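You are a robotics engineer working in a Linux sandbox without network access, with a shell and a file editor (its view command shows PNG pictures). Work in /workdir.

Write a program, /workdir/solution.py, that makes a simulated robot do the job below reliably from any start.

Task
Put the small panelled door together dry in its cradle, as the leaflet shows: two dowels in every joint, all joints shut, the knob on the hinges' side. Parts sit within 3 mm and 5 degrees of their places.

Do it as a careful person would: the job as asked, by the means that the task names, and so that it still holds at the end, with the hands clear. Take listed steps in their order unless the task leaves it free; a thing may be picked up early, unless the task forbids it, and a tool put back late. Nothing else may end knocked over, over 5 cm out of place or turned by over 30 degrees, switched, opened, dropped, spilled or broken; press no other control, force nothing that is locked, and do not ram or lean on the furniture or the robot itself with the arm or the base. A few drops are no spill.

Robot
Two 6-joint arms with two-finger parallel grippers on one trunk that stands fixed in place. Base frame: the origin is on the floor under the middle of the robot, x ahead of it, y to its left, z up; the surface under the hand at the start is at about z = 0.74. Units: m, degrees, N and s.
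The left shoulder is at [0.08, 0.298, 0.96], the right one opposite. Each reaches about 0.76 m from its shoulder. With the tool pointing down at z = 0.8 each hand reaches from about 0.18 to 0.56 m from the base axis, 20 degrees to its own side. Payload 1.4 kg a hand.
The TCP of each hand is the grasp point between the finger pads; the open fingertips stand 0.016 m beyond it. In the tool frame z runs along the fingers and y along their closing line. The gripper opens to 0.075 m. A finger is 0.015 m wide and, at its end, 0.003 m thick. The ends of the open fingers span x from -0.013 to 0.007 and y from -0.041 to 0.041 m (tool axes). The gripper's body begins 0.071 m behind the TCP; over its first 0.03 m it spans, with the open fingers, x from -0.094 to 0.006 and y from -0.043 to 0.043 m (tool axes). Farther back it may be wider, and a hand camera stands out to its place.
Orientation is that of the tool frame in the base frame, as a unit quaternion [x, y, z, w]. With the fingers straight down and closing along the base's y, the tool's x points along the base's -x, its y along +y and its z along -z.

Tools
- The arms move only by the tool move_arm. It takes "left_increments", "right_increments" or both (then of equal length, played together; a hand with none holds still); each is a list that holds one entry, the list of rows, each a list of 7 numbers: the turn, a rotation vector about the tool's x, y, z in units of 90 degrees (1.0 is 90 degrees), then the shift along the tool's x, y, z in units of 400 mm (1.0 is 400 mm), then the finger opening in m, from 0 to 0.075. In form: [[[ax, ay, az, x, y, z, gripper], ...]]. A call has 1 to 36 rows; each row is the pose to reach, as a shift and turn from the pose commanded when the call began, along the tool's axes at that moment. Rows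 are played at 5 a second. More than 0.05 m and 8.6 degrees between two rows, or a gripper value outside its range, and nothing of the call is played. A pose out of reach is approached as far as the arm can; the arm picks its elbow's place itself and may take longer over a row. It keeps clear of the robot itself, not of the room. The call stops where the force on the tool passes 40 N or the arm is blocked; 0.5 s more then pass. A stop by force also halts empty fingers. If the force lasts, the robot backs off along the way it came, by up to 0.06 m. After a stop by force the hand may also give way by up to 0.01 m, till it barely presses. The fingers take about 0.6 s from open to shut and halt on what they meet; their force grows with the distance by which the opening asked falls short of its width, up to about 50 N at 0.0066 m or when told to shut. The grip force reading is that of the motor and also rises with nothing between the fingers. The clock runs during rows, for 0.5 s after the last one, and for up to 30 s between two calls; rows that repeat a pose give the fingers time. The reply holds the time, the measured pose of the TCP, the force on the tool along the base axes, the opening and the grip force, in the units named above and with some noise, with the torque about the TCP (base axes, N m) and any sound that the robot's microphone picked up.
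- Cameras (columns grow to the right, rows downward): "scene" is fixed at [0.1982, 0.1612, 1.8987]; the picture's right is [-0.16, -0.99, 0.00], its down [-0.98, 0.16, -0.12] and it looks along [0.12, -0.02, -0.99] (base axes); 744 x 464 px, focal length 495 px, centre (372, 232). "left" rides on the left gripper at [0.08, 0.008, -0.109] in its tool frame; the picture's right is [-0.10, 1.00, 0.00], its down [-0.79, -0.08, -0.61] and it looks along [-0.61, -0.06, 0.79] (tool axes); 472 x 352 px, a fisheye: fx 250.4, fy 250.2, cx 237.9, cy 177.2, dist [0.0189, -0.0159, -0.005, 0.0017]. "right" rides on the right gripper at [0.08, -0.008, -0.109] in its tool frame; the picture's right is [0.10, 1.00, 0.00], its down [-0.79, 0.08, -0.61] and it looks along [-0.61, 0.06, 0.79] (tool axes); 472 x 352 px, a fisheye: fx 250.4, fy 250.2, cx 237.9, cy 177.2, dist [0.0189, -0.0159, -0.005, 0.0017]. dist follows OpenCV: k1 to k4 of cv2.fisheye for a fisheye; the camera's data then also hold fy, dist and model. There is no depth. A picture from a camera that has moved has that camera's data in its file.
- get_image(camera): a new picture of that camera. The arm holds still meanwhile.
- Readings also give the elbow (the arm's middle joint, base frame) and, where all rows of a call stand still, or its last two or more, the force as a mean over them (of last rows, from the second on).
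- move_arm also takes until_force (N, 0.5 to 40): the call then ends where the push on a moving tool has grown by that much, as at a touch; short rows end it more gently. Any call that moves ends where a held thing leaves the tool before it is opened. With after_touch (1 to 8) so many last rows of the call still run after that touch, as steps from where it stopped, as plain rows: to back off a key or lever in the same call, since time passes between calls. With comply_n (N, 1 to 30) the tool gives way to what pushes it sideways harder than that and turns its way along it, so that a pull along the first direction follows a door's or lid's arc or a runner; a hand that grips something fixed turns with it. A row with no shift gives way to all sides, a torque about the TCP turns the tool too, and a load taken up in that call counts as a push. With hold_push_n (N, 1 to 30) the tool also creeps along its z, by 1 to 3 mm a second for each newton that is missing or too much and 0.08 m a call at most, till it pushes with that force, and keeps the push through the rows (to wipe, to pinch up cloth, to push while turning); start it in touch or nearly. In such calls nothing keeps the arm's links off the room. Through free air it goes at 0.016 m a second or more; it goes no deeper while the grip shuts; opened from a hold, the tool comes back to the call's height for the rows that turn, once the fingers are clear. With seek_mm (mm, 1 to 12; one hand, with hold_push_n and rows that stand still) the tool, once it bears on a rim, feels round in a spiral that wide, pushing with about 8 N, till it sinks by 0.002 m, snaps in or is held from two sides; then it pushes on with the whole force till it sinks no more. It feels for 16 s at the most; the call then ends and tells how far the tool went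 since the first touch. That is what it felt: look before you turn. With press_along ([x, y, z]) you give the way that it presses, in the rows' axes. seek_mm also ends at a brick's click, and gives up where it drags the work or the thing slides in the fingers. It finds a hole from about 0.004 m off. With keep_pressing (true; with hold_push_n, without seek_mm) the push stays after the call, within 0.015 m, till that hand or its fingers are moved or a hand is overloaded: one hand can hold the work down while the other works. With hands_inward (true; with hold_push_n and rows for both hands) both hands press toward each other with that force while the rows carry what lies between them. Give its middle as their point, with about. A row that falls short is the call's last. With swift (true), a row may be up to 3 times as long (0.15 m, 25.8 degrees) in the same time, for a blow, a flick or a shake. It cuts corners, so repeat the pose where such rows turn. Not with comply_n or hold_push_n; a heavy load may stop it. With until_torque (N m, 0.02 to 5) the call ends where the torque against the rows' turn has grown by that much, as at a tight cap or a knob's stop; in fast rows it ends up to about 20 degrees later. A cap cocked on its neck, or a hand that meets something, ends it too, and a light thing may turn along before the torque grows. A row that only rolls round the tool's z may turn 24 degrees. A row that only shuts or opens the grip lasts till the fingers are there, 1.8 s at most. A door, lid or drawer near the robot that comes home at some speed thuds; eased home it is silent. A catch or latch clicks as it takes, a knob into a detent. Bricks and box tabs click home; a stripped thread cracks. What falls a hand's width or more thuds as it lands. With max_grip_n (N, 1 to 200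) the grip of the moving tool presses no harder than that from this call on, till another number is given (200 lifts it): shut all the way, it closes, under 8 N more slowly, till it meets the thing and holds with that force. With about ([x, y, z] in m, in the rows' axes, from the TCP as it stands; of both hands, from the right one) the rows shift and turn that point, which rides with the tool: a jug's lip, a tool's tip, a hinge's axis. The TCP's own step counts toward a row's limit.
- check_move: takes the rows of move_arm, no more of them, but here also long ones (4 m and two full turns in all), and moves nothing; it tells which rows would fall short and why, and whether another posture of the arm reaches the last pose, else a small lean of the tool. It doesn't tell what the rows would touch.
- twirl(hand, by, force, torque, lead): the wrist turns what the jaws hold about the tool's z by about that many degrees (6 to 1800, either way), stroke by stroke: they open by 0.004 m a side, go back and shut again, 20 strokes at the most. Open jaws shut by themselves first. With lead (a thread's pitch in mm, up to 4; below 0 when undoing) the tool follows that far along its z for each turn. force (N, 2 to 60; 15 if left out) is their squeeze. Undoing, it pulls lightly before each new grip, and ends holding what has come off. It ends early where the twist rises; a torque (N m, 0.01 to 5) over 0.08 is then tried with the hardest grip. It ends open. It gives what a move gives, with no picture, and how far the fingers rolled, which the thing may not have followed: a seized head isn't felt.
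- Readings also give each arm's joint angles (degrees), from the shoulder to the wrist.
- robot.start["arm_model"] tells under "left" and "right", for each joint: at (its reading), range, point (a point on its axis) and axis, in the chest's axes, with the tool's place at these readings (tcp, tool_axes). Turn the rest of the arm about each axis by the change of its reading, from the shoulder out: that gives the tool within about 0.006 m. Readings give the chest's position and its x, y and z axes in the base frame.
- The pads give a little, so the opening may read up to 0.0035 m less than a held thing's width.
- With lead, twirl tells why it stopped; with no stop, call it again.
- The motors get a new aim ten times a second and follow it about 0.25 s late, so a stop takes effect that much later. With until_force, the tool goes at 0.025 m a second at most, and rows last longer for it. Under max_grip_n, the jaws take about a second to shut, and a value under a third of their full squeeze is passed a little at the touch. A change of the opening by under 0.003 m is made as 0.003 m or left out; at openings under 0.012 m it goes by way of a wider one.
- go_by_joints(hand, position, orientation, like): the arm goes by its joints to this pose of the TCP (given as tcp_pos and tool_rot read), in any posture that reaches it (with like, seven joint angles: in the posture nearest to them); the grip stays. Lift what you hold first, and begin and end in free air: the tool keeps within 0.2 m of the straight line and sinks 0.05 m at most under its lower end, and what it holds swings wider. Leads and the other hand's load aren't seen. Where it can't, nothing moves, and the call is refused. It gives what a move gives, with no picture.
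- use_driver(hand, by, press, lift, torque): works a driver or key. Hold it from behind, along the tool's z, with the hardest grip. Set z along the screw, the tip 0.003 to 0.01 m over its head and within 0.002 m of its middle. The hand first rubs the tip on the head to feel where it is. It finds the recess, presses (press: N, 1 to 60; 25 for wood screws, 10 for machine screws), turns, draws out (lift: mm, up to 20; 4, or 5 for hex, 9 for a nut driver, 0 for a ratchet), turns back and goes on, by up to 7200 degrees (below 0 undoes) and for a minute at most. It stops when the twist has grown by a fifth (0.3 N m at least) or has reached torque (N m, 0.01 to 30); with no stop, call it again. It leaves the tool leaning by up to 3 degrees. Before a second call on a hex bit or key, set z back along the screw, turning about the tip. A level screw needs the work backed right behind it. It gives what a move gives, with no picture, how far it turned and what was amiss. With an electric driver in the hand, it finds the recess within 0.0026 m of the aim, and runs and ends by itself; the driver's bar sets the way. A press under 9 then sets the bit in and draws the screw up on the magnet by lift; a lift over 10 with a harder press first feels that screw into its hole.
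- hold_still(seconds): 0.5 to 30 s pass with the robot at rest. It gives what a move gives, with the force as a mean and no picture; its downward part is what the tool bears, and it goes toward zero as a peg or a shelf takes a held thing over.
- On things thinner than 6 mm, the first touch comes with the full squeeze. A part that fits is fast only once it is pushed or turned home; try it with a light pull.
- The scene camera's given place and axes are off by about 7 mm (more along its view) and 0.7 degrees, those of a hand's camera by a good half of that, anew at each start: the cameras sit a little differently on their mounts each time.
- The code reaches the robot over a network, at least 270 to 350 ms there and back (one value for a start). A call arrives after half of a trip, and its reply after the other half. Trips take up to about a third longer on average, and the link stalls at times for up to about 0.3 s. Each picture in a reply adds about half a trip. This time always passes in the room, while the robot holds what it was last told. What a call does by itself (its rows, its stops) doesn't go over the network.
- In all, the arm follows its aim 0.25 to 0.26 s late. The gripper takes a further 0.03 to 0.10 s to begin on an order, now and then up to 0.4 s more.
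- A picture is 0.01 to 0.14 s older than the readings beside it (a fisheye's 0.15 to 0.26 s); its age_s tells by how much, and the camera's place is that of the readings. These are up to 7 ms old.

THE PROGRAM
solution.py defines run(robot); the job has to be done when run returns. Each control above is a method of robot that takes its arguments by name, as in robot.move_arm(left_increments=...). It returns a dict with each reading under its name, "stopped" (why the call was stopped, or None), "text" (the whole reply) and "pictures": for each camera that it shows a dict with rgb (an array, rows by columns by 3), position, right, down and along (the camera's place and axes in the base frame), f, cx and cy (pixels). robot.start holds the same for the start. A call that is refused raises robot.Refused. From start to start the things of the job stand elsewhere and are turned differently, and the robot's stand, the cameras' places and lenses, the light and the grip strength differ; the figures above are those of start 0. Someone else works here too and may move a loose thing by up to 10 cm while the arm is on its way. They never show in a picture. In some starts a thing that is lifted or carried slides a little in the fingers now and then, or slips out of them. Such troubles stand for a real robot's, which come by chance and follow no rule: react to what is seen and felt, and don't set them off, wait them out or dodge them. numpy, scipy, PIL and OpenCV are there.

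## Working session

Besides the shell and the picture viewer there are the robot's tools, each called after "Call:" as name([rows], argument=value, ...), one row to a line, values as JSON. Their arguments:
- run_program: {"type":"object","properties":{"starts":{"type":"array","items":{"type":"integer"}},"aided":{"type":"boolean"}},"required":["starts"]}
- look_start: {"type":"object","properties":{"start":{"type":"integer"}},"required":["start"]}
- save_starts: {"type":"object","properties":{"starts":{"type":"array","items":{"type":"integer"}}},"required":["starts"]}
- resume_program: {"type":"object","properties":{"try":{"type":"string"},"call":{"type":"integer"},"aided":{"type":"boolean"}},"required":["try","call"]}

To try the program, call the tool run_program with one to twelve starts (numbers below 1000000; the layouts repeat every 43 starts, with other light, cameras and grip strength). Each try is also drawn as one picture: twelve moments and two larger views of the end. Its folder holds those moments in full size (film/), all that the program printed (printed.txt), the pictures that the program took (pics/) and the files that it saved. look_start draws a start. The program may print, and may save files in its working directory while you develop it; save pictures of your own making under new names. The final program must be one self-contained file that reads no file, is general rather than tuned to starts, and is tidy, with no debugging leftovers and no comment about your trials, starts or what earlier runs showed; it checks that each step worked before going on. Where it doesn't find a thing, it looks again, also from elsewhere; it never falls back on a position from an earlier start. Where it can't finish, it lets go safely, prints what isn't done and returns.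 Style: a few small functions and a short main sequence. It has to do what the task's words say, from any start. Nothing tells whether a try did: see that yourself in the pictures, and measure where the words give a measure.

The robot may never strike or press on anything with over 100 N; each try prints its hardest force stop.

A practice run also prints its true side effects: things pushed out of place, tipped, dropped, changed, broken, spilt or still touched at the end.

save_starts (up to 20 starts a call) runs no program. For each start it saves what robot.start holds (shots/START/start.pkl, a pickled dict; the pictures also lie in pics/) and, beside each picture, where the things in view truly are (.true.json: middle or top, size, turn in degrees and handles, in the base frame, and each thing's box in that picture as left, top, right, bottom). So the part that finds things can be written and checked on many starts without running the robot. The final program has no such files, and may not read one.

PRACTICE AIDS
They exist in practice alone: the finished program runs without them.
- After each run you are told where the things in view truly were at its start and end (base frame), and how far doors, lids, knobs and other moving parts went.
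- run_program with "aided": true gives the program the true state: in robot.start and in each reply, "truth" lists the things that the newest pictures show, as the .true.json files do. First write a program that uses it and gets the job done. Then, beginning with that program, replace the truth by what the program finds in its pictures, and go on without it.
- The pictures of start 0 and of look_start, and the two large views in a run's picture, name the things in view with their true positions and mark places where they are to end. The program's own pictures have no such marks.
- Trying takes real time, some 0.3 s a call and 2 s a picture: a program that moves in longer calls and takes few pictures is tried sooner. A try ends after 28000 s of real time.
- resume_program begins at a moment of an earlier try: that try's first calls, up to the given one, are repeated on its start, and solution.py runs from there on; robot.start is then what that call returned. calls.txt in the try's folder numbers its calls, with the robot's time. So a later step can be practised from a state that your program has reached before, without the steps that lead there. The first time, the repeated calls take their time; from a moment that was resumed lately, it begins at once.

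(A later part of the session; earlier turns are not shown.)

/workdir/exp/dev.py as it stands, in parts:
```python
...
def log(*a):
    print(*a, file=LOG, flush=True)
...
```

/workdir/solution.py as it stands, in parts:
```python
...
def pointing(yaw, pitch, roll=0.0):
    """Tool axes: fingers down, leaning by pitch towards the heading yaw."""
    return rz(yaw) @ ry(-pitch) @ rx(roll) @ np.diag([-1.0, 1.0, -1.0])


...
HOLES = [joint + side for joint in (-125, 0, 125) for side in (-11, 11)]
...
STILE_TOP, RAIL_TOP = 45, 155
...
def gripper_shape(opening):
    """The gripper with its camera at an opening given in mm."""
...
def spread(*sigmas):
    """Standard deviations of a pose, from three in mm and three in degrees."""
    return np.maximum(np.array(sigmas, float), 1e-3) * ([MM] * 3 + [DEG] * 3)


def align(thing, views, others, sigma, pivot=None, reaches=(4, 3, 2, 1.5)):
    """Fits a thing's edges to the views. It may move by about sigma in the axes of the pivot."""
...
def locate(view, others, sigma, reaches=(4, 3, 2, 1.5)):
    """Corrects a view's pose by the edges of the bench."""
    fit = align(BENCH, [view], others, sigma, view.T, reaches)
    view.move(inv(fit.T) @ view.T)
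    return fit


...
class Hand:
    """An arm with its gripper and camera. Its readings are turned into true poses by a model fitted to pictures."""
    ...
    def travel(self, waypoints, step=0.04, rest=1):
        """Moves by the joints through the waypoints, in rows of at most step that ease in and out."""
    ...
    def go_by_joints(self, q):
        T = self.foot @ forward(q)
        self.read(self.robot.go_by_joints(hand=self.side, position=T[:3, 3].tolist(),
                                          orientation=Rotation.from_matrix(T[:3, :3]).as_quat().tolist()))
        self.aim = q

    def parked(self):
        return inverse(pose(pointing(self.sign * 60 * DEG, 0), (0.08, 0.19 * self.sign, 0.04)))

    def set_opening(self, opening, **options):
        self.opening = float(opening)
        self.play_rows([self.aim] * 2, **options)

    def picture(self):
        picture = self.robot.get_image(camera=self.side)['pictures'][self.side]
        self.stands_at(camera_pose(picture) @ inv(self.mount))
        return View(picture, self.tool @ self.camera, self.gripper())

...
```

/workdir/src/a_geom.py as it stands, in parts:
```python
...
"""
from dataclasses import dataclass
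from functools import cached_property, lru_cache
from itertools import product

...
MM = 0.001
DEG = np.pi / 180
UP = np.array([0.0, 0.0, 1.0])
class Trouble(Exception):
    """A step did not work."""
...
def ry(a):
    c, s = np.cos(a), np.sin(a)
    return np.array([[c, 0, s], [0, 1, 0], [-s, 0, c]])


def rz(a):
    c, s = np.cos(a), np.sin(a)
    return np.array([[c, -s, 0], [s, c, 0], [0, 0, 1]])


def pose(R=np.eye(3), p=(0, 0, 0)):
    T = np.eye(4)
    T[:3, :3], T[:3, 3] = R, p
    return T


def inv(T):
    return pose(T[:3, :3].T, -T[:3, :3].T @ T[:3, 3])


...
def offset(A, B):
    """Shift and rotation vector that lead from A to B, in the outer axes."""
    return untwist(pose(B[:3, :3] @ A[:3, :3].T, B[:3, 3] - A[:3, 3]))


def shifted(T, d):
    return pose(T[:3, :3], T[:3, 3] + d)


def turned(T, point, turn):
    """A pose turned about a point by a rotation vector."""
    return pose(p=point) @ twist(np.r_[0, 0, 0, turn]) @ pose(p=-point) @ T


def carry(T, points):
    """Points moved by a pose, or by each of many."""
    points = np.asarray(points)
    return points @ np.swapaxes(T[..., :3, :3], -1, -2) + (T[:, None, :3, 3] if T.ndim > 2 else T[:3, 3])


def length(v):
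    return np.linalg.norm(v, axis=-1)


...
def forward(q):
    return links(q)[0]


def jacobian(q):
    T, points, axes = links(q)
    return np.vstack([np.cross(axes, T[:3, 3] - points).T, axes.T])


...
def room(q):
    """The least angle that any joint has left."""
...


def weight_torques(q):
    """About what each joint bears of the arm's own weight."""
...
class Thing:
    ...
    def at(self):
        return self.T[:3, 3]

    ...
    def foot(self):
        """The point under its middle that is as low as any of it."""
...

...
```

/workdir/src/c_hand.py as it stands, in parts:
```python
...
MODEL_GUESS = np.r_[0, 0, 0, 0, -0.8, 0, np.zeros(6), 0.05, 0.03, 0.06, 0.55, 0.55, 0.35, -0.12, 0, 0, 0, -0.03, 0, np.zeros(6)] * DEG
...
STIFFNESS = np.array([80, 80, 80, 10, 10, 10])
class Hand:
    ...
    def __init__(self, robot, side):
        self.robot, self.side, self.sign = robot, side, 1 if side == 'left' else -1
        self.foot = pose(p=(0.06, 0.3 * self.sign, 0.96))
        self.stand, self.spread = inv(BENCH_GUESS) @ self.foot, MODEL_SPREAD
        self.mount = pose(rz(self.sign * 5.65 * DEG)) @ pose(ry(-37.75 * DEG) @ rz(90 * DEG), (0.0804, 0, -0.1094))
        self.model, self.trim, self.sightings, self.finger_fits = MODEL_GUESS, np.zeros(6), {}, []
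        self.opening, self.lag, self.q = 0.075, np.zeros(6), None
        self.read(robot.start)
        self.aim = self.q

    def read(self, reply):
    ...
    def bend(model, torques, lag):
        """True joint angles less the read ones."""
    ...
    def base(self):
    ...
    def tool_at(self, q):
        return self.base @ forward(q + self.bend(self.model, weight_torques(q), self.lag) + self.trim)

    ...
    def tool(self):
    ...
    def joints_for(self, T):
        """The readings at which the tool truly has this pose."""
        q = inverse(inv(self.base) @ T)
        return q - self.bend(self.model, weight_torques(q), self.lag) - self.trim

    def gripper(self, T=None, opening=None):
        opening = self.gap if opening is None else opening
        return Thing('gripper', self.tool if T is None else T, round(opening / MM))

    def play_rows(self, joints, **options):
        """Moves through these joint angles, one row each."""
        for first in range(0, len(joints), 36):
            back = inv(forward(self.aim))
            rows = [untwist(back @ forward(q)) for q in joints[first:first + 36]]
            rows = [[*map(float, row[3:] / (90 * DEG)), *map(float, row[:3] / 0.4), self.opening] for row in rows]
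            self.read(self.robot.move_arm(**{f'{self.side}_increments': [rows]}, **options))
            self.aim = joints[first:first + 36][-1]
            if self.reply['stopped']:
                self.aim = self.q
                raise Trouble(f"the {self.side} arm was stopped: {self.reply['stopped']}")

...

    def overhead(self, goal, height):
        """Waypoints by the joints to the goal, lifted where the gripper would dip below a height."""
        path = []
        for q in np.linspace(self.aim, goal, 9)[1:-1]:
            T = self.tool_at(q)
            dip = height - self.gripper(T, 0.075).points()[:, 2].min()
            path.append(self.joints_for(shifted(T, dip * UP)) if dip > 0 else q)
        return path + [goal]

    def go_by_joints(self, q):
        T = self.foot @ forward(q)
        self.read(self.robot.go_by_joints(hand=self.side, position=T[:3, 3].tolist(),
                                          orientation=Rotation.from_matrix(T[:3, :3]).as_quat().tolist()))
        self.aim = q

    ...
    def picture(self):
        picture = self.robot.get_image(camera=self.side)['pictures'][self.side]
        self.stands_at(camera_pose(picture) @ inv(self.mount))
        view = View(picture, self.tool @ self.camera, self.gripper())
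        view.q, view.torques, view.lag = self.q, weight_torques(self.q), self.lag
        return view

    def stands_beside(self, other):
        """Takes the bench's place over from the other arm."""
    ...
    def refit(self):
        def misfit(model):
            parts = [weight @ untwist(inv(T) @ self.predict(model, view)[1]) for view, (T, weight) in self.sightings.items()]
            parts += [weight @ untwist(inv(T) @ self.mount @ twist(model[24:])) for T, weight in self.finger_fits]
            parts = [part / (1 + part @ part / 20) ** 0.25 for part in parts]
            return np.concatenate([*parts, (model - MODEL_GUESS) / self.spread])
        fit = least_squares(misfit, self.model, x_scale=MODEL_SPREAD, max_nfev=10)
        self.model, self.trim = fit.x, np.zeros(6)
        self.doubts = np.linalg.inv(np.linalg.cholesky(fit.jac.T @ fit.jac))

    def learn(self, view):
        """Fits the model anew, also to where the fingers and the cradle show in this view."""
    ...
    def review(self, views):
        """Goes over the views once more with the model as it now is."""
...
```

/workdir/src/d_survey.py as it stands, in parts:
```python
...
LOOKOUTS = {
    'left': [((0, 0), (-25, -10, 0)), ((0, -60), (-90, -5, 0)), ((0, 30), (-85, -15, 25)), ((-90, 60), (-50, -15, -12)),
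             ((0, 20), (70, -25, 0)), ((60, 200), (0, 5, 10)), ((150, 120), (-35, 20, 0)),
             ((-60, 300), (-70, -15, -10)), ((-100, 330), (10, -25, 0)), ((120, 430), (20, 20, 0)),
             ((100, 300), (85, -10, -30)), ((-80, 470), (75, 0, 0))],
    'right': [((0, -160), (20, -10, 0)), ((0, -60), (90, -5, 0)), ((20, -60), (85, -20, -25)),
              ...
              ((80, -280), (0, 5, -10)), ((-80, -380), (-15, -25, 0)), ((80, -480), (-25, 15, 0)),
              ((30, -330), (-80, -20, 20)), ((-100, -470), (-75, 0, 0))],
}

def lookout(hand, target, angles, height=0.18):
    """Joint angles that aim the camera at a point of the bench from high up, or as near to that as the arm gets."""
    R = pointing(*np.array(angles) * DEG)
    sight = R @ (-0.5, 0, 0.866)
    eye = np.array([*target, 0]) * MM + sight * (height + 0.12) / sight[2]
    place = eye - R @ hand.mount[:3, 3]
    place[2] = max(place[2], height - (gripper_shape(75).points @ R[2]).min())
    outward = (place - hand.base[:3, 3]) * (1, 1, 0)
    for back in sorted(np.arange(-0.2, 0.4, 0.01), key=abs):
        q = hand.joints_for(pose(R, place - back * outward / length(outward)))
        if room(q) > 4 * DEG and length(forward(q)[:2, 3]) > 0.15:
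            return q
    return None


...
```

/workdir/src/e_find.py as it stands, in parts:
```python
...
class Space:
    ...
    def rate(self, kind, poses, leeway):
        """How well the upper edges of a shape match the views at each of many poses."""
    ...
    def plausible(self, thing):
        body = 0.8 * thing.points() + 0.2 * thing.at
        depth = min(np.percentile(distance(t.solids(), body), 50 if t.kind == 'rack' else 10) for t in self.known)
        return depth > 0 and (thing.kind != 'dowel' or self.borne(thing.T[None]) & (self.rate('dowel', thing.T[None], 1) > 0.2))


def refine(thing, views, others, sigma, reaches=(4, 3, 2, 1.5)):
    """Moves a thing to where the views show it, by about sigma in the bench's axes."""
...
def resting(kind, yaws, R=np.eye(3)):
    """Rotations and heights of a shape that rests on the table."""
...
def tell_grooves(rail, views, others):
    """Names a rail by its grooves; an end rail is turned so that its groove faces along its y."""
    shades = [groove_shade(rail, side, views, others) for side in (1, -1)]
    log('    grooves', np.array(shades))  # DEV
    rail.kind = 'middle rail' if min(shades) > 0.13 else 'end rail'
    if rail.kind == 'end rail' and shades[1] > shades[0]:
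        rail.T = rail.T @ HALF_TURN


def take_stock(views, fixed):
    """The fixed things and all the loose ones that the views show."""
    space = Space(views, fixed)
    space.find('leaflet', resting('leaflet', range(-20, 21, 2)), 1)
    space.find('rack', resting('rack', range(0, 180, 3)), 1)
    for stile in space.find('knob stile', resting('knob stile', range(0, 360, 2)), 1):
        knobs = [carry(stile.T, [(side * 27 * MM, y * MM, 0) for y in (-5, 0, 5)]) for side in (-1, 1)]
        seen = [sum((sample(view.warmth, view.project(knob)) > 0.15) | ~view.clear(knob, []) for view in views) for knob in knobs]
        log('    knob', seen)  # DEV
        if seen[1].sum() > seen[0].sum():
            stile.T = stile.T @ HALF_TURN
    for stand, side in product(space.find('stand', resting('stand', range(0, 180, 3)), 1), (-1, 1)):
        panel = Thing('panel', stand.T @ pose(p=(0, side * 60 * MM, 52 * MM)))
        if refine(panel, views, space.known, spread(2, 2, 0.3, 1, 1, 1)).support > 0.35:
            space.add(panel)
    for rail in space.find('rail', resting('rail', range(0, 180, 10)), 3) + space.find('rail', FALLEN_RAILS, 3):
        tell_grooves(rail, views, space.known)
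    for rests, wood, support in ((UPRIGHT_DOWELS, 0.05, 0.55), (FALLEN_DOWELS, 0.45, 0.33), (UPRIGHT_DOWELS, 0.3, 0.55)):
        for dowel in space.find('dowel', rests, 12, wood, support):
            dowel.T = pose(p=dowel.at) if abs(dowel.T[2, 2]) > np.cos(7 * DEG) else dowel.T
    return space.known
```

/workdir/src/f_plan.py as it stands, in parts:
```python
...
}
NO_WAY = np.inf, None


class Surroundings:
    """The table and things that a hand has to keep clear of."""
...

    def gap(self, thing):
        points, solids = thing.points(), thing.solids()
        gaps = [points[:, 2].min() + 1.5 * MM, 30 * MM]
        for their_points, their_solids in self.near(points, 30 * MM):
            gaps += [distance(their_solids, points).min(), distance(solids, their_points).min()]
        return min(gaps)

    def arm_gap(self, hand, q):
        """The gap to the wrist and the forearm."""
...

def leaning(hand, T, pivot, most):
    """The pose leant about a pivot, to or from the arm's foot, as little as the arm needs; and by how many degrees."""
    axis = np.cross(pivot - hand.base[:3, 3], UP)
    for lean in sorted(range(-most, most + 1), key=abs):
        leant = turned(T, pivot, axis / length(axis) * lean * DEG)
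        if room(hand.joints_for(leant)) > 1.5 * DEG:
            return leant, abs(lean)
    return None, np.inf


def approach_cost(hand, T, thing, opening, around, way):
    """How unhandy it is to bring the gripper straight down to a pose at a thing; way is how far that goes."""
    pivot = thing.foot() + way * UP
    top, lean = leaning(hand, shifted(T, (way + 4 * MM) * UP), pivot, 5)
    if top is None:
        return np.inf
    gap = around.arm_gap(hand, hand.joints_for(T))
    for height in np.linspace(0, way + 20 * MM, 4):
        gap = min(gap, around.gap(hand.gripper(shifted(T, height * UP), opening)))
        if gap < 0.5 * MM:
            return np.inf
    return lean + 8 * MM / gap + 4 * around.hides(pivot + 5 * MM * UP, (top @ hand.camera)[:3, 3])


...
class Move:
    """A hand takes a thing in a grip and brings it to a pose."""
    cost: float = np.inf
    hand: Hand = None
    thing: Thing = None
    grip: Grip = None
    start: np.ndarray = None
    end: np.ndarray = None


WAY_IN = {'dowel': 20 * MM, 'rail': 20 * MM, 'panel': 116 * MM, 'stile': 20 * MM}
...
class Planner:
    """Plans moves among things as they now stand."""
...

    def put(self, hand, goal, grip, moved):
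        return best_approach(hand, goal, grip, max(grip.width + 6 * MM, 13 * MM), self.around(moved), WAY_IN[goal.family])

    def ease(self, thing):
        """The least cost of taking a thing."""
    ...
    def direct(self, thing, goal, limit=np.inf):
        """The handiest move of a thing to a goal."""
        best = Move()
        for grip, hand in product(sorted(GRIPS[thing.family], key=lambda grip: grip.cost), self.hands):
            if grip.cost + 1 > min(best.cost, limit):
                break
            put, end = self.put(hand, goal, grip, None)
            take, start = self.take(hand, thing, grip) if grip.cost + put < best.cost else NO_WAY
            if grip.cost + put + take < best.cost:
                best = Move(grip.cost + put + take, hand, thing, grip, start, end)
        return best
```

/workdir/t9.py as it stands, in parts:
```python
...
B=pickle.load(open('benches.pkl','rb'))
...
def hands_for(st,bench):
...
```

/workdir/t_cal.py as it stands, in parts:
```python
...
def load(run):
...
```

```bash
cd /workdir; python - <<'E'
p='/workdir/src/c_hand.py'; s=open(p).read()
s=s.replace('''self.model, self.trim, self.sightings, self.finger_fits = MODEL_GUESS, np.zeros(6), {}, []
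        self.opening, self.lag, self.q = 0.075, np.zeros(6), None
''','''self.model, self.sightings, self.finger_fits = MODEL_GUESS, {}, []
        self.opening, self.lag, self.strain, self.q = 0.075, np.zeros(6), np.zeros(6), None
        self.load, self.tip = None, np.zeros(3)
''')
s=s.replace("self.model, self.trim = fit.x, np.zeros(6)","self.model = fit.x")
s=s.replace("forward(q + self.bend(self.model, weight_torques(q), self.lag) + self.trim)","forward(q + self.bend(self.model, weight_torques(q) + self.strain, self.lag))")
s=s.replace("return q - self.bend(self.model, weight_torques(q), self.lag) - self.trim","return q - self.bend(self.model, weight_torques(q) + self.strain, self.lag)")
old=s[s.index('    def gripper(self'):s.index('    def play_rows')]
s=s.replace(old,'''    def within_reach(self, T, pivot, most=50):
        """The readings for a pose that leans about a pivot as little as the arm needs, and that lean in degrees."""
        axis = np.cross(pivot - self.base[:3, 3], UP)
        for lean in sorted(np.arange(-most, most + 0.1, 0.5), key=abs):
            q = self.joints_for(turned(T, pivot, axis / length(axis) * lean * DEG))
            if room(q) > 1.5 * DEG:
                return q, abs(lean)
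        return None, np.inf

    def near(self, T):
        """The readings for a pose, leaning about the tip of what it holds if need be."""
        q, _ = self.within_reach(T, carry(T, self.tip))
        if q is None:
            raise Trouble(f'the {self.side} arm does not reach there')
        return q

    def gripper(self, T=None, opening=None):
        opening = self.gap if opening is None else opening
        return Thing('gripper', self.tool if T is None else T, round(opening / MM))

    def body(self, T):
        """The gripper and what it holds, with the tool at a pose."""
        if self.load is None:
            return [self.gripper(T, max(self.gap, self.opening))]
        return [self.gripper(T), Thing(self.load.kind, T @ self.load.T)]

    def lowest(self, T):
        return min(part.points()[:, 2].min() for part in self.body(T))

''')
old=s[s.index('    def overhead('):s.index('    def go_by_joints')]
s=s.replace(old,'''    def glide(self, T, step=0.012):
        """Moves straight to a pose; the aim keeps the lead over the readings that sag and friction ask for."""
        start, lead = self.tool, self.aim - self.q
        way = offset(start, T)
        count = int(max(length(way[:3]) / step, length(way[3:]) / (3 * DEG))) + 1
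        poses = [shifted(turned(start, start[:3, 3], share * way[3:]), share * way[:3]) for share in np.linspace(0, 1, count + 1)]
        self.play_rows([self.near(T) + lead for T in poses[1:] + poses[-1:]])

    def settle(self, T, tolerance=0.7 * MM):
        """Corrects the aim until the tip of what it holds is where it belongs for a pose."""
        q = self.near(T)
        for _ in range(6):
            miss = carry(self.tool_at(q), self.tip) - carry(self.tool, self.tip)
            log('      settle', miss / MM, (q - self.q) / DEG)  # DEV
            if length(miss * (1, 1, 0.6)) < tolerance and abs(q - self.q).max() < 0.6 * DEG:
                break
            self.play_rows([self.aim + 0.8 * (q - self.q)] * 2)

    def press(self, T, force, point, lead, sways=()):
        """Pushes down with a force through a point, at the height it has come to, and otherwise keeps to a pose.

        The joints are soft, so each is aimed as far ahead as its share of the push bends it. The sways are
        rotation vectors by which the tool rocks meanwhile.
        """
        T = shifted(T, (self.tool[2, 3] - T[2, 3] - 0.03 * MM * force) * UP)
        push = force * np.array([UP, np.cross(point - T[:3, 3], UP)]) @ self.base[:3, :3]
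        self.strain = push.ravel() @ jacobian(self.q)
        aims = [self.joints_for(turned(T, point, sway)) - self.strain / STIFFNESS + lead for sway in [0 * UP, *sways]]
        count = 2 + int(abs(aims[0] - self.aim).max() / (3 * DEG))
        self.play_rows([*np.linspace(self.aim, aims[0], count + 1)[1:], *aims, aims[0], aims[0]])

''')
s=s.replace("view.q, view.torques, view.lag = self.q, weight_torques(self.q), self.lag","view.q, view.torques, view.lag = self.q, weight_torques(self.q) + self.strain, self.lag")
open(p,'w').write(s)

p='/workdir/src/f_plan.py'; s=open(p).read()
old=s[s.index('def leaning('):s.index('def approach_cost')]
s=s.replace(old,'')
s=s.replace('''    top, lean = leaning(hand, shifted(T, (way + 4 * MM) * UP), pivot, 5)
''','''    top, lean = hand.within_reach(shifted(T, (way + 4 * MM) * UP), pivot, 9 if thing.kind == 'panel' else 3)
''').replace("(top @ hand.camera)[:3, 3])","(hand.tool_at(top) @ hand.camera)[:3, 3])")
s=s.replace('''    def gap(self, thing):
        points, solids = thing.points(), thing.solids()
        gaps = [points[:, 2].min() + 1.5 * MM, 30 * MM]''','''    def gap(self, thing, table=-1.5 * MM):
        points, solids = thing.points(), thing.solids()
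        gaps = [points[:, 2].min() - table, 30 * MM]''')
s=s.replace("def put(self, hand, goal, grip, moved):","def put(self, hand, goal, grip):").replace("self.around(moved), WAY_IN","self.around(None), WAY_IN").replace("self.put(hand, goal, grip, None)","self.put(hand, goal, grip)")
s=s.replace('''    start: np.ndarray = None
    end: np.ndarray = None
''','''    start: np.ndarray = None
    end: np.ndarray = None
    goal: Thing = None
''').replace("hand, thing, grip, start, end)","hand, thing, grip, start, end, goal)")
s+='''
    def free_places(self, thing, rests):
        """The thing as it could rest on the table, beginning with the places that both arms reach best."""
        chest = self.hands[0].base @ inv(self.hands[0].foot)
        spots = carry(chest, [(x, y, 0.74) for x in np.arange(0.26, 0.52, 0.03) for y in np.arange(-0.32, 0.33, 0.04)])
        for spot, (R, z) in product(sorted(spots, key=lambda spot: length(spot - carry(chest, (0.35, 0, 0.74)))), rests):
            place = Thing(thing.kind, pose(R, (*spot[:2], z)))
            if place.points()[:, 0].min() > -0.24 and self.around(thing).gap(place, -np.inf) > 25 * MM:
                yield place

    def roundabout(self, thing, goals):
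        """The move to a place on the table from which a thing gets on best."""
        planner, best, least = Planner(self.hands, [t for t in self.things if t is not thing]), Move(), np.inf
        for rests in RESTS.get(thing.family, []):
            for place in islice(self.free_places(thing, rests), 25 * len(rests)):
                move = planner.direct(thing, place, least)
                if move.cost < least:
                    onward = min(planner.direct(place, goal, least - move.cost).cost for goal in goals)
                    onward = min(onward, 40 + min(planner.ease(place), 30))
                    if move.cost + onward < least:
                        best, least = move, move.cost + onward
            if best.hand:
                return best
        return best


def climb(hand, T, height):
    """The readings from a pose straight up, until no part of the hand or its load is below a height."""
    path = [hand.near(T)]
    while (dip := height - hand.lowest(hand.tool_at(path[-1]))) > 2 * MM:
        T = shifted(T, min(dip, 25 * MM) * UP)
        path.append(hand.near(T))
    return path


def route(hand, goal, around, height):
    """Three legs of readings that lead to a pose: up, across at a height or above it, and down."""
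    def gap(q):
        return min(around.arm_gap(hand, q), *map(around.gap, hand.body(hand.tool_at(q))))

    for inward, lift in sorted(product((0, 0.06, 0.12), (0, 0.03, 0.06, 0.09)), key=sum):
        with suppress(Trouble):
            up, down = climb(hand, hand.tool, height + lift), climb(hand, goal, height + lift)[::-1]
            across = []
            for share in np.linspace(0, 1, 5 + int(abs(down[0] - up[-1]).max() / (5 * DEG)))[1:-1]:
                T = hand.tool_at(up[-1] + share * (down[0] - up[-1]))
                T = shifted(T, (-inward * np.sin(np.pi * share), 0, 0))
                across.append(climb(hand, T, height + lift)[-1])
            ends = min(gap(up[-1]), gap(down[0]))
            log('    route', inward, lift, 'ends %.0f' % (ends / MM), 'across %.0f' % (min(map(gap, across)) / MM))  # DEV
            if ends > 8 * MM and min(map(gap, across)) > min(0.8 * ends, 20 * MM):
                return up[1:], across + down[:1], down[1:]
    raise Trouble(f'the {hand.side} hand has no free way')
'''
s=s.replace('''NO_WAY = np.inf, None
''','''RESTS = {
    'dowel': [resting('dowel', [0]), resting('dowel', range(0, 180, 45), ry(90 * DEG))],
    'rail': [resting('rail', range(0, 360, 45)), resting('rail', range(0, 360, 45), ry(90 * DEG))],
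    'stile': [resting('knob stile', range(0, 360, 20))],
}
NO_WAY = np.inf, None
''')
open(p,'w').write(s)
p='/workdir/src/a_geom.py'; s=open(p).read()
s=s.replace("from dataclasses import dataclass","from contextlib import suppress\nfrom dataclasses import dataclass").replace("from itertools import product","from itertools import islice, product")
open(p,'w').write(s)
p='/workdir/src/e_find.py'; s=open(p).read()
s=s.replace("self.rate('dowel', thing.T[None], 1) > 0.2)","self.rate('dowel', thing.T[None], 1) > 0.16)").replace("min(shades) > 0.13","min(shades) > 0.17")
s=s.replace('''            dowel.T = pose(p=dowel.at) if abs(dowel.T[2, 2]) > np.cos(7 * DEG) else dowel.T
''','''            square_up(dowel)
''')
s=s.replace('''def take_stock(''','''def square_up(dowel):
    """Turns a dowel about its axis so that its y is level; one that about stands or lies is taken to do so."""
    axis = dowel.T[:3, 2] * np.copysign(1, dowel.T[2, 2])
    tilt = np.arccos(min(axis[2], 1))
    tilt = 0 if tilt < 7 * DEG else 90 * DEG if tilt > 83 * DEG else tilt
    lying = tilt == 90 * DEG and dowel.at[2] < 8 * MM
    dowel.T = pose(rz(np.arctan2(axis[1], axis[0])) @ ry(tilt), (*dowel.at[:2], 5 * MM if lying else dowel.at[2]))


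def take_stock(''')
open(p,'w').write(s)
E
git init -q . 2>/dev/null; printf 'runs\nshots\npics\nv\nold\nstart0\n*.pkl\n__pycache__\n' > .gitignore; git add -A >/dev/null 2>&1; git commit -qm "planner" 2>&1 | tail -1; git log --oneline | head -2
```

```text
bash: line 303: git: command not foundbash: git: command not found
```

```bash
cd /workdir; rm -f .gitignore; python - <<'E'
p='/workdir/src/d_survey.py'; s=open(p).read()
s=s[:s.index('def lookout(')]
s=s.replace("((100, 300), (85, -10, -30)), ((-80, 470), (75, 0, 0))],","((100, 300), (85, -10, -30)), ((-80, 470), (75, 0, 0)), ((60, 480), (60, 15, 0))],")
s=s.replace("((30, -330), (-80, -20, 20)), ((-100, -470), (-75, 0, 0))],","((30, -330), (-80, -20, 20)), ((-100, -470), (-75, 0, 0)), ((30, -500), (-55, 10, 0))],")
s+='''def lookout(hand, target, angles, height):
    """A pose that aims the camera at a point of the bench from above a height, or as near to that as the arm gets."""
    R = pointing(*np.array(angles) * DEG)
    sight = R @ (-0.5, 0, 0.866)
    eye = np.array([*target, 0]) * MM + sight * (height + 0.12) / sight[2]
    place = eye - R @ hand.mount[:3, 3]
    place[2] = max(place[2], height - (gripper_shape(75).points @ R[2]).min())
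    outward = (place - hand.base[:3, 3]) * (1, 1, 0)
    for back in sorted(np.arange(-0.2, 0.4, 0.01), key=abs):
        T = pose(R, place - back * outward / length(outward))
        if room(q := hand.joints_for(T)) > 4 * DEG and length(forward(q)[:2, 3]) > 0.15:
            return T
    raise Trouble(f'the {hand.side} arm does not reach its lookout')
'''
open(p,'w').write(s)
E
cat > src/g_work.py <<'E'


# ---------------------------------------------------------------- the work

def in_door(kind, y, z, T=np.eye(4)):
    return Thing(kind, shifted(T, np.array([0, y, z]) * MM))


class Job:
    """The two hands, the door as far as it is built, and the things that are still loose."""

    def __init__(self, robot):
        self.hands, self.busy = [Hand(robot, side) for side in ('left', 'right')], None
        self.door, self.loose = list(CRADLE), []

    @property
    def things(self):
        left = self.hands[0]
        return [*self.door, *self.loose, Thing('trunk', left.base @ inv(left.foot))]

    def go(self, hand, T, height=None):
        """Brings a hand to a pose over the tops of the loose things, once the other is out of the way."""
        if self.busy not in (None, hand):
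            self.park()
        self.busy = hand
        height = height or 25 * MM + max(t.points()[:, 2].max() for t in [CRADLE[1], *self.loose] if t.kind != 'leaflet')
        for leg, step in zip(route(hand, T, Surroundings(self.things), height), (0.025, 0.04, 0.025)):
            if leg:
                hand.travel(leg, step)

    def park(self):
        if self.busy:
            self.go(self.busy, self.busy.tool_at(self.busy.parked()), 0.165)
            self.busy = None

    def look(self, hand, target, angles):
        self.go(hand, lookout(hand, target, angles, 0.18), 0.165)
        hand.play_rows([hand.aim])
        return hand.picture()

    def get_bearings(self):
        """Each hand looks round the bench and so learns where it stands; then the loose things are noted."""
        views = []
        for hand in self.hands:
            hand.go_by_joints(hand.parked())
        for hand in self.hands:
            if views:
                hand.stands_beside(self.hands[0])
            own = []
            for k, (target, angles) in enumerate(LOOKOUTS[hand.side]):
                hand.opening = 0.075 if k in (0, 3, 7) else 0.02
                with suppress(Trouble):
                    own.append(self.look(hand, target, angles))
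                    hand.learn(own[-1])
            hand.review(own)
            log(hand.side, len(own), len(hand.sightings), hand.base[:3, 3], hand.model[6:12] / DEG)  # DEV
            views += own
        for view in views: snap('survey', view, [])  # DEV
        self.loose = take_stock(views, self.door)[len(self.door):]

    def pick(self, move):
        """Takes a thing, after a look from just above it."""
        hand, thing, grip = move.hand, move.thing, move.grip
        others = [t for t in self.things if t is not thing]
        around = Surroundings(others)
        spare = max((22 * MM, 16 * MM, 10 * MM), key=lambda spare: (
            min(around.gap(hand.gripper(move.start, grip.width + spare), -1), 5 * MM), spare))
        hand.opening = grip.width + spare
        hover = shifted(move.start, (thing.points()[:, 2].max() + 18 * MM - hand.lowest(move.start)) * UP)
        self.go(hand, hover)
        view = hand.picture()
        was = thing.T  # DEV
        fit = refine(thing, [view], others, spread(4, 4, 0.7, 0.3, 0.3, 3), (9, 6, 4, 3, 2, 1.5))
        snap('hover', view, [thing]); log('  hover', offset(was, thing.T) / UNIT, round(fit.support, 2), fit.samples, 'tool-hover', offset(hover, hand.tool) / UNIT)  # DEV
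        if fit.support < 0.4:
            raise Trouble(f'the {thing.kind} is not where it was')
        start = fit.move @ move.start
        hand.glide(shifted(start, hand.tool[:3, 3] * UP - start[:3, 3] * UP))
        hand.glide(start)
        hand.settle(start, 1.2 * MM)
        hand.set_opening(0)
        log('  shut', hand.gap / MM, offset(start, hand.tool) / UNIT)  # DEV
        if not -4 * MM < hand.gap - grip.width < 2 * MM:
            raise Trouble(f'the fingers missed the {thing.kind}')
        self.loose.remove(thing)
        view = hand.picture()
        held = inv(grip.T) if thing.kind != 'dowel' else inv(start) @ thing.T
        held = inv(hand.tool) @ start @ held
        hand.load = Thing(thing.kind, inv(start) @ thing.T)
        hand.load.T[:3, 3] = (inv(hand.tool) @ thing.T)[:3, 3] * (1, 0, 1) + hand.load.at * (0, 1, 0)
        self.check_load(hand, view, spread(2, 0.5, 1, 0.5, 0.7, 0.5))

    def check_load(self, hand, view, sigma):
        """Notes how the thing sits in the fingers; returns it where it is in the view."""
        held = Thing(hand.load.kind, view.gripper.T @ hand.load.T)
        fit = align([held], [view], [], sigma, view.gripper.T, (8, 6, 4, 3, 2, 1.5))
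        held.T = fit.move @ held.T
        snap('load', view, [held]); log('  load', offset(hand.load.T, inv(view.gripper.T) @ held.T) / UNIT, round(fit.support, 2), fit.samples)  # DEV
        hand.load.T = inv(view.gripper.T) @ held.T
        return held

    def sight_goal(self, hand, move):
        """The tool pose, as the arm reckons it, at which its load would be home."""
        view, goal = hand.picture(), move.goal
        reckoned, things = view.T, self.things + [self.check_load(hand, view, spread(0.7, 0.5, 0.5, 0.4, 0.5, 0.4))]
        fit = locate(view, self.door, things, spread(3, 3, 3, 0.5, 0.5, 0.5), (8, 6, 4, 3, 2, 1.5))
        things[-1].T = view.gripper.T @ hand.load.T
        base = [t for t in self.door[1:] if Surroundings([t]).gap(goal, -1) < 2 * MM]
        seat = align(base, [view], things, spread(1, 1, 0.1, 0.1, 0.1, 0.3), pose(p=goal.foot()))
        snap('goal', view, self.door + things[-1:])  # DEV
        log('  locate', offset(reckoned @ inv(hand.camera), view.gripper.T) / UNIT, round(fit.support, 2), fit.samples, 'seat', offset(goal.T, seat.move @ goal.T) / UNIT, round(seat.support, 2))  # DEV
        return reckoned @ inv(view.T) @ seat.move @ self.seated(hand, move)

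    def seated(self, hand, move):
        """The tool pose next to the planned one at which its load lies on the goal."""
        poses = move.goal.T @ SYMMETRIES[move.goal.kind] @ inv(hand.load.T)
        return poses[np.argmax((poses[:, :3, :3] * move.end[:3, :3]).sum((1, 2)))]

    def line_up(self, move):
        """Brings the load to just above where it goes in; returns the tool pose for its home."""
        hand, way = move.hand, WAY_IN[move.goal.family]
        home = self.seated(hand, move)
        hand.tip = carry(inv(home), move.goal.foot())
        self.go(hand, shifted(home, (way + 25 * MM) * UP))
        for height in (12 * MM, 5 * MM):
            home = self.sight_goal(hand, move)
            hand.glide(shifted(home, (way + height) * UP))
            hand.settle(shifted(home, (way + height) * UP))
        return home

    def push_home(self, move, home):
        hand, way = move.hand, WAY_IN[move.goal.family]
        lead, point = hand.aim - hand.q, carry(home, hand.tip)
        hand.glide(shifted(home, (way - 5 * MM) * UP), 3 * MM)
        left = carry(hand.tool, hand.tip)[2] - point[2]
        log('  touch', (carry(hand.tool, hand.tip) - point) / MM, hand.force)  # DEV
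        for force in (4, 8, 12, 16, 20, 24, 28, 32):
            hand.press(home, force, point, lead)
            was, left = left, carry(hand.tool, hand.tip)[2] - point[2]
            log('  press', force, (carry(hand.tool, hand.tip) - point) / MM, offset(home, hand.tool)[3:] / DEG, hand.force)  # DEV
            if left < 2.5 * MM and was - left < 0.4 * MM or force == 16 and left > way - 4 * MM:
                break
        hand.press(home, 0, point, lead)
        log('  eased', (carry(hand.tool, hand.tip) - point) / MM, offset(home, hand.tool)[3:] / DEG, hand.force)  # DEV
        return left

    def let_go(self, hand, width):
        hand.load, hand.tip = None, np.zeros(3)
        hand.set_opening(max(width + 6 * MM, 13 * MM))

    def fit(self, move):
        left = self.push_home(move, self.line_up(move))
        if left > 4 * MM:
            raise Trouble(f'the {move.goal.kind} does not go in')
        self.let_go(move.hand, move.grip.width)
        self.door.append(move.goal)

    def set_down(self, move):
        hand = move.hand
        home = self.seated(hand, move)
        hand.tip = carry(inv(home), move.goal.foot())
        self.go(hand, shifted(home, 30 * MM * UP))
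        hand.glide(shifted(home, 6 * MM * UP))
        hand.settle(shifted(home, 6 * MM * UP), 1.5 * MM)
        hand.glide(shifted(home, -5 * MM * UP), 3 * MM)
        rest = Thing(move.goal.kind, shifted(move.goal.T, (carry(hand.tool, hand.tip) - move.goal.foot()) * (1, 1, 0)))
        log('  set down', offset(home, hand.tool) / UNIT)  # DEV
        self.let_go(hand, move.grip.width)
        self.loose.append(rest)

    def next_move(self, goals):
        """The handiest move of a loose part to one of the goals, else towards them."""
        planner = Planner(self.hands, self.things)
        pairs = [(thing, goal) for thing in self.loose for goal in goals if thing.kind == goal.kind]
        moves = [planner.direct(thing, goal) for thing, goal in pairs]
        move = min(moves, key=lambda move: move.cost, default=Move())
        for thing in sorted({thing for thing, _ in pairs}, key=planner.ease):
            if move.hand is None:
                move = planner.roundabout(thing, [goal for goal in goals if goal.kind == thing.kind])
        if move.hand is None:
            raise Trouble(f'no {goals[0].kind} is within reach')
        return move

    def fill(self, goals):
        while goals := [goal for goal in goals if not any(length(goal.at - t.at) < 4 * MM for t in self.door)]:
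            move = self.next_move(goals)
            log(describe(move, goals))  # DEV
            self.pick(move)
            self.fit(move) if move.goal in goals else self.set_down(move)
            checkpoint(self)  # DEV


STEPS = [
    [in_door('dowel', y, STILE_TOP) for y in HOLES],
    [in_door('end rail', -125, 100), in_door('middle rail', 0, 100), in_door('end rail', 125, 100, HALF_TURN)],
    [in_door('panel', y, 99) for y in (-62.5, 62.5)],
    [in_door('dowel', y, RAIL_TOP) for y in HOLES],
    [in_door('knob stile', 0, 177.5)],
]
E
cat > exp/dev.py <<'E'


# ---------------------------------------------------------------- development harness
import pickle, time, sys, traceback, json
LOG = open('log.txt', 'w')
UNIT = np.array([MM] * 3 + [DEG] * 3)
np.set_printoptions(precision=1, suppress=True, linewidth=200)
REC = None
def log(*a):
    print(*a, file=LOG, flush=True)

class Recorder:
    def __init__(self, robot, first=0):
        global REC
        self.robot, self.count, self.truth, self.time = robot, first, None, 0
        self.start, self.Refused, REC = robot.start, robot.Refused, self
    def __getattr__(self, name):
        def call(**kw):
            self.count += 1
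            reply = getattr(self.robot, name)(**kw)
            self.truth, self.time = reply.get('truth', self.truth), reply.get('time', self.time)
            if reply.get('stopped') or 'ound' in reply.get('text', ''): log('   !!', self.count, reply['text'][:300].replace('\n', ' '))
            return reply
        return call

SNAPS = open('snaps.pkl', 'wb')
def snap(tag, view, things):
    ok, png = cv2.imencode('.png', view.rgb)
    pickle.dump(dict(tag=tag, call=REC.count, truth=REC.truth, things=[(t.kind, t.T.copy()) for t in things],
                     view=dict(rgb=png, T=view.T, focal=view.focal, centre=view.centre, fisheye=view.fisheye, gripper=(view.gripper.T, view.gripper.opening))), SNAPS)
    SNAPS.flush()

def checkpoint(job):
    th = lambda ts: [(t.kind, t.T) for t in ts]
    hands = [{k: v for k, v in h.__dict__.items() if k not in ('robot', 'reply', 'sightings', 'load')} | dict(load=h.load and (h.load.kind, h.load.T)) for h in job.hands]
    more = {k: v for k, v in job.__dict__.items() if k not in ('hands', 'busy', 'door', 'loose')}
    pickle.dump(dict(hands=hands, busy=job.busy and job.busy.side, door=th(job.door[2:]), loose=th(job.loose), more=more), open(f'state_{REC.count}.pkl', 'wb'))
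    log('== checkpoint', REC.count, 't=%.0f' % REC.time)

def restore(robot, run, call):
    S = pickle.load(open(f'/workdir/runs/{run}/state_{call}.pkl', 'rb'))
    job = Job(Recorder(robot, call))
    for h, d in zip(job.hands, S['hands']):
        h.__dict__.update(d); h.load = d['load'] and Thing(*d['load'])
        if h.side == S['busy']: job.busy = h
    job.door += [Thing(*t) for t in S['door']]; job.loose = [Thing(*t) for t in S['loose']]
    job.__dict__.update(S['more'])
    return job

def angles(T):
    z = T[:3, 2]; return 'yaw %.0f pitch %.0f' % (np.arctan2(-T[0, 1], T[1, 1]) / DEG, np.arctan2(-T[2, 0], -T[2, 2]) / DEG)
def describe(m, goals):
    return f'MOVE @{REC.count} {m.hand.side} {m.thing.kind} {m.thing.at / MM} {angles(m.start)} -> {"" if m.goal in goals else "table "}{m.goal.at / MM} {angles(m.end)} cost {m.cost:.1f}'

def guarded(f):
    def run(robot):
        try:
            f(robot)
        except Exception:
            log(traceback.format_exc()); print(traceback.format_exc().splitlines()[-1])
    return run
E
cat > exp/f1.py <<'E'

@guarded
def run(robot):
    job = Job(Recorder(robot))
    job.get_bearings()
    checkpoint(job)
    job.fill(STEPS[0])
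    job.park()
E
cat > build.sh <<'E'
#!/bin/sh
cd /workdir; cat src/[a-w]_*.py exp/dev.py exp/$1.py > solution.py; python -m py_compile solution.py
E
chmod +x build.sh; ./build.sh f1
cat > t10.py <<'E'
from t9 import *
import lib
for st in (0,2,9,32):
    bench=pose(p=(*B[st][:2,3],.74)); H=hands_for(st,bench)
    J=Job.__new__(Job); J.hands=H; J.door=list(CRADLE); J.loose=[]; J.busy=None
    for h in H:
        def tr(leg,step,h=h): h.aim=h.q=leg[-1]
        h.travel=tr; h.q=h.aim=h.parked(); h.play_rows=lambda *a:0; h.picture=lambda:0
    lib.log=lambda *a: print(*a) if a[1] or a[2] else 0
    t=time.time()
    for h in H:
        for k,l in enumerate(LOOKOUTS[h.side]):
            try: J.look(h,*l)
            except Trouble as e: print(st,k,e)
    print(st,time.time()-t)
E
OMP_NUM_THREADS=1 python t10.py
```

```text
0 0.4431605339050293
2 0.41420865058898926
9 0.42078423500061035
32 0.42347216606140137
```

Call:
run_program(starts=[0], aided=true)

```text
start 0: the program ran to its end; ended at 336 s after 182 calls; force stops 0; side effects: door dowel is still touched; picture: runs/020_start0/film.png
truly, at the start (base frame, m): knob stile middle [0.335, -0.048, 0.762], turned -89.0 degrees; end rail middle [0.374, 0.313, 0.795], turned -98.0 degrees; twin-grooved rail middle [0.335, 0.171, 0.795], turned 97.0 degrees; end rail middle [0.413, 0.66, 0.795], turned -166.0 degrees; plywood door panel middle [0.315, 0.563, 0.806], turned -69.0 degrees; plywood door panel middle [0.357, 0.45, 0.806], turned -69.0 degrees; fluted dowel middle [0.255, 0.01, 0.76], turned 90.0 degrees; fluted dowel middle [0.267, 0.124, 0.76], turned 43.0 degrees; fluted dowel middle [0.36, 0.123, 0.76], turned -177.0 degrees; fluted dowel middle [0.588, -0.182, 0.76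], turned 179.0 degrees; fluted dowel middle [0.458, -0.045, 0.76], turned 120.0 degrees; fluted dowel middle [0.395, 0.084, 0.76], turned -167.0 degrees; fluted dowel middle [0.375, 0.195, 0.76], turned -150.0 degrees; fluted dowel middle [0.265, 0.047, 0.76], turned 160.0 degrees; fluted dowel middle [0.42, 0.004, 0.76], turned 122.0 degrees; fluted dowel middle [0.32, -0.271, 0.76], turned -129.0 degrees
truly, at the end (base frame, m): knob stile middle [0.335, -0.048, 0.762], turned -89.0 degrees; end rail middle [0.374, 0.313, 0.795], turned -98.0 degrees; twin-grooved rail middle [0.335, 0.171, 0.795], turned 97.0 degrees; end rail middle [0.413, 0.66, 0.795], turned -166.0 degrees; plywood door panel middle [0.315, 0.563, 0.806], turned -69.0 degrees; plywood door panel middle [0.357, 0.45, 0.806], turned -69.0 degrees; fluted dowel middle [0.36, 0.123, 0.76], turned -177.0 degrees; fluted dowel middle [0.588, -0.182, 0.76], turned 179.0 degrees; fluted dowel middle [0.458, -0.045, 0.76], turned 120.0 degrees; fluted dowel middle [0.495, 0.231, 0.784], turned -165.0 degrees; fluted dowel middle [0.375, 0.195, 0.76], turned -150.0 degrees; fluted dowel middle [0.495, 0.209, 0.784], turned 146.0 degrees; fluted dowel middle [0.32, -0.271, 0.76], turned -129.0 degrees; fluted dowel middle [0.495, 0.334, 0.787], turned -40.0 degrees; fluted dowel middle [0.388, -0.226, 0.76], turned -106.0 degrees; hinge stile middle [0.495, 0.22, 0.763], turned -90.0 degrees
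<run_path>.Trouble: the left arm was stopped: stopped in row 5 (left hand): the arm was blocked; the commanded pose is now the measured one
```

```bash
cd /workdir; grep -v -e '^    [a-z]' -e sight -e settle runs/020_start0/log.txt | cut -c1-170 | head -120
```

```text
left 13 13 [-0.4  0.1  0.2] [-0.   1.  -0.4  1.2  2.5 -1.3]
right 12 11 [-0.4 -0.5  0.2] [-0.   0.8 -0.  -0.4 -0.4 -1.2]
== checkpoint 78 t=133
MOVE @78 left dowel [ -75.5 -216.5   20.3] yaw -37 pitch 20 -> [  0. -11.  45.] yaw -15 pitch 20 cost 3.1
  hover [ 0.2 -0.8  0.4  0.1 -0.   0. ] 0.98 48 tool-hover [ 1.5  1.1  3.6  0.  -0.2  0.4]
  shut 8.5 [ 0.1  0.4 -1.2  0.1  0.2 -0. ]
  load [-0.3  0.  -0.7 -0.1  0.3  0. ] 0.91 26
  load [-0.  -0.1 -0.1 -0.   0.   0. ] 0.88 25
  locate [-0.4  0.5 -0.2  0.  -0.1 -0. ] 0.95 467 seat [-0.  -0.  -0.  -0.   0.1 -0. ] 0.95
  load [-0.   0.1 -0.  -0.   0.  -0. ] 0.9 25
  locate [-0.5 -0.1 -0.4  0.  -0.1 -0. ] 0.91 467 seat [-0.   0.  -0.  -0.   0.1 -0. ] 0.93
  touch [ 0.3 -0.4 19.9] [0.7 0.2 0.2]
  press 4 [-0.1 -0.9 19. ] [-0.1 -0.2  0. ] [ 0.1 -0.5  3.6]
  press 8 [-0.1 -0.9 18.2] [ 0. -0.  0.] [-1.3  0.3  6.1]
  press 12 [-0.5  0.2 15. ] [0.1 0.3 0. ] [ 2.  -0.8 10.3]
  press 16 [-0.6  0.6 12.5] [0.2 0.3 0.1] [ 1.  -1.1 13.3]
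  press 20 [-0.8  0.8 10.3] [0.2 0.4 0. ] [ 1.3 -1.3 17.5]
  press 24 [-1.4  1.   1.7] [0.4 0.7 0.1] [ 1.5 -1.1 18.3]
  press 28 [-2.6  0.9 -4.8] [ 0.4  0.7 -0.1] [ 1.4 -0.7 24.2]
  press 32 [-4.2  1.7 -9.6] [ 0.5  0.7 -0.1] [ 1.9 -0.7 30.1]
  eased [-1.   0.2 -0.1] [ 0.3  0.1 -0.1] [-2.8  0.4  3.2]
== checkpoint 112 t=220
MOVE @112 left dowel [ 98.5 -26.4  20.4] yaw -17 pitch 20 -> [  0. 114.  45.] yaw -0 pitch 20 cost 3.1
  hover [ 1.2 -0.4  0.1 -0.   0.  -0.1] 0.84 48 tool-hover [ 2.1  2.3  2.4  0.2 -0.2  0.4]
  shut 8.5 [-0.4 -0.4 -1.8 -0.1  0.3  0.1]
  load [-0.4 -0.1 -1.1  0.   0.6 -0. ] 0.92 24
  load [ 0.1  0.  -0.2  0.   0.2 -0. ] 0.92 24
  locate [-0.  -0.1  0.1  0.1 -0.2 -0.1] 0.9 470 seat [-0.1  0.2 -0.  -0.   0.   0. ] 0.95
  load [-0.  -0.  -0.1  0.   0.1 -0. ] 0.9 24
  locate [-0.4  0.1 -0.2  0.  -0.2 -0.1] 0.89 436 seat [-0.1  0.2 -0.  -0.   0.  -0. ] 0.91
  touch [-0.1  0.4 18.5] [-1.3 -0.6  2.2]
  press 4 [-0.1  1.  17.6] [0.2 0.  0.2] [-0.2 -0.6  4. ]
  press 8 [ 0.4  1.7 17.3] [ 0.1 -0.1  0.2] [ 0.2 -0.3  8.1]
  press 12 [ 0.   1.9 13.8] [0.4 0.3 0.1] [ 1.6 -0.4 10.8]
  press 16 [-0.6  2.1 10.5] [0.5 0.3 0.2] [ 1.1 -0.3 15. ]
  press 20 [-1.7  1.4  7.5] [0.5 0.4 0.1] [ 0.9  0.3 19.9]
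  press 24 [-2.4  2.  -2.2] [0.7 0.8 0.1] [ 1.4 -0.  20.4]
  press 28 [-4.1  2.4 -7.5] [0.8 0.8 0.3] [ 1.5 -0.2 27.9]
  press 32 [-3.8  1.9 -8.2] [0.8 0.7 0.2] [ 1.3  0.5 34. ]
  eased [-0.5  1.6  1. ] [ 0.5 -0.1  0.2] [-2.4 -0.6  5.3]
== checkpoint 148 t=280
MOVE @148 left dowel [-100.3 -135.5   20.2] yaw -2 pitch 20 -> [ 0. 11. 45.] yaw -0 pitch 20 cost 3.4
  hover [-0.1 -1.1  0.1 -0.  -0.  -0. ] 0.9 48 tool-hover [ 1.1 -1.2  1.7 -0.3  0.1  0.1]
  shut 8.5 [-0.3 -0.6 -0.1  0.3 -0.4  0.1]
  load [-0.6 -0.1 -0.2  0.1  0.1 -0. ] 0.49 26
  load [ 0.1  0.  -0.2  0.   0.2 -0. ] 0.91 26
  locate [-0.   0.6 -0.1  0.  -0.1  0. ] 0.85 517 seat [-0.1  0.2 -0.   0.   0.   0. ] 0.91
  load [ 0.1 -0.  -0.1  0.   0.1 -0. ] 0.89 26
  locate [-0.4  0.6 -0.4  0.  -0.1 -0. ] 0.82 499 seat [-0.1  0.1 -0.  -0.   0.  -0. ] 0.89
  touch [-0.8  0.5 18.8] [-0.8  0.3  4.4]
  press 4 [-0.5  0.6 18.6] [ 0.2  0.3 -0.3] [-0.8 -0.3  5.1]
  press 8 [-0.1  1.1 18.2] [ 0.2  0.4 -0.2] [ 0.2 -0.8  9.5]
  press 12 [-0.4  0.7 14.2] [ 0.2  0.1 -0.3] [ 1.4 -0.2 10.4]
  press 16 [-0.7  1.7 11.3] [ 0.3  0.3 -0.2] [ 0.1  0.1 15.3]
  press 20 [-1.4  0.8  9.7] [ 0.3  0.2 -0.2] [ 0.4 -0.4 19.9]
  press 24 [-2.9  2.1 -1.3] [ 0.5  0.7 -0.4] [ 1.2 -0.8 20.3]
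  press 28 [-4.7  1.9 -9.1] [ 0.6  1.4 -0.4] [ 0.7 -0.1 26.9]
   !! 182 time: 336.0 left_tcp_pos: [0.4919, 0.2316, 0.8032] left_tool_rot: [-0.009, 0.983, -0.018, 0.18] left_wrist_force: [-0.6, 0.6, 1.6] left_mean force: [-2.2, -0.38
Traceback (most recent call last):
  File "solution.py", line 1461, in run
  File "solution.py", line 1471, in run
  File "solution.py", line 1393, in fill
  File "solution.py", line 1356, in fit
  File "solution.py", line 1342, in push_home
  File "solution.py", line 682, in press
  File "solution.py", line 638, in play_rows
<run_path>.Trouble: the left arm was stopped: stopped in row 5 (left hand): the arm was blocked; the commanded pose is now the measured one
```

```bash
cd /workdir; cat > t8.py <<'E'
from lib import *
np.set_printoptions(precision=3)
S=pickle.load(open('runs/020_start0/state_78.pkl','rb'))
for h in S['hands']: print(h['model'][12:18]/DEG)
for st in (0,2,3,16,18,21,23,31):
    print(st,*[h['model'][12:18]/DEG for h in pickle.load(open(f'runs/019_start{st}/cal.pkl','rb'))['hands']])
E
OMP_NUM_THREADS=1 python t8.py; sed -n '100,112p' runs/020_start0/calls.txt | cut -c1-200; grep -A12 'MOVE @112' runs/020_start0/log.txt | grep settle | head; tail -3 runs/020_start0/calls.txt | cut -c1-300
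cat > exp/f2.py <<'E'

def push_home(self, move, home):
    hand, way = move.hand, WAY_IN[move.goal.family]
    lead, point = hand.aim - hand.q, carry(home, hand.tip)
    hand.glide(shifted(home, (way - 5 * MM) * UP), 3 * MM)
    data = []
    for force in (0, 4, 8, 12, 16, 20, 23, 26, 29, 20, 10, 0):
        hand.press(home, force, point, lead)
        view = hand.picture(); q = hand.q; believed = view.gripper.T
        held = self.check_load(hand, view, spread(0.1, 0.1, 0.1, 0.1, 0.1, 0.1))
        fit = locate(view, self.door[:1], self.things + [held], spread(5, 5, 5, 1, 1, 1), (12, 8, 6, 4, 3, 2, 1.5))
        log('  press', force, 'believed', (carry(believed, hand.tip) - point) / MM, 'seen', (carry(view.gripper.T, hand.tip) - point) / MM, offset(home, view.gripper.T)[3:] / DEG, round(fit.support, 2), hand.force)
        snap('press', view, [held])
        data.append(dict(q=q, strain=hand.strain, lag=hand.lag, T=view.gripper.T, aim=hand.aim, force=hand.force))
    pickle.dump(data, open('data.pkl', 'wb'))
    raise Trouble('end')
Job.push_home = push_home

@guarded
def run(robot):
    job = restore(robot, '020_start0', 112)
    job.fill(STEPS[0])
E
./build.sh f2
```

```text
[0.05  0.004 0.022 0.711 0.944 0.349]
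[ 0.05  -0.002  0.056  0.621  0.701  0.35 ]
0 [0.05  0.007 0.017 0.663 0.889 0.35 ] [ 0.05  -0.005  0.045  0.65   0.712  0.349]
2 [0.05  0.035 0.006 0.581 0.916 0.348] [0.05  0.052 0.089 0.6   0.654 0.349]
3 [0.05  0.019 0.064 0.574 0.736 0.348] [0.05  0.02  0.009 0.714 0.66  0.348]
16 [0.05  0.009 0.004 0.695 0.948 0.349] [ 0.05  -0.011  0.022  0.668  0.655  0.35 ]
18 [0.05  0.033 0.089 0.561 0.796 0.349] [0.05  0.029 0.028 0.67  0.703 0.35 ]
21 [0.05  0.027 0.039 0.646 0.994 0.349] [0.05  0.033 0.037 0.698 0.704 0.351]
23 [0.05  0.029 0.034 0.613 0.806 0.348] [ 0.05  -0.004  0.065  0.552  0.695  0.346]
31 [0.05  0.024 0.045 0.606 0.941 0.348] [ 0.05  -0.     0.025  0.581  0.66   0.351]
100 197.7 s move_arm
101 199.0 s move_arm
102 200.7 s move_arm
103 202.7 s move_arm
104 204.5 s move_arm
105 206.4 s move_arm
106 208.2 s move_arm
107 210.1 s move_arm
108 212.0 s move_arm
109 213.8 s move_arm
110 215.7 s move_arm
111 218.2 s move_arm
112 219.8 s move_arm
      settle [-0.1  0.1 -2. ] [-0.   0.6 -0.9  0.6  0.1  0.1]
      settle [1.5 0.7 1.9] [ 0.1 -0.2  0.  -0.2  0.1  0.2]
      settle [0.1 0.5 1.6] [-0.  -0.4  0.5 -0.3  0.2 -0.1]
      settle [1.7 0.2 0. ] [ 0.   0.3 -0.4  0.1 -0.   0.1]
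      settle [1.9 0.2 1. ] [ 0.   0.2 -0.6  0.3 -0.   0.1]
180 332.3 s move_arm
181 334.2 s move_arm
182 336.0 s move_arm
```

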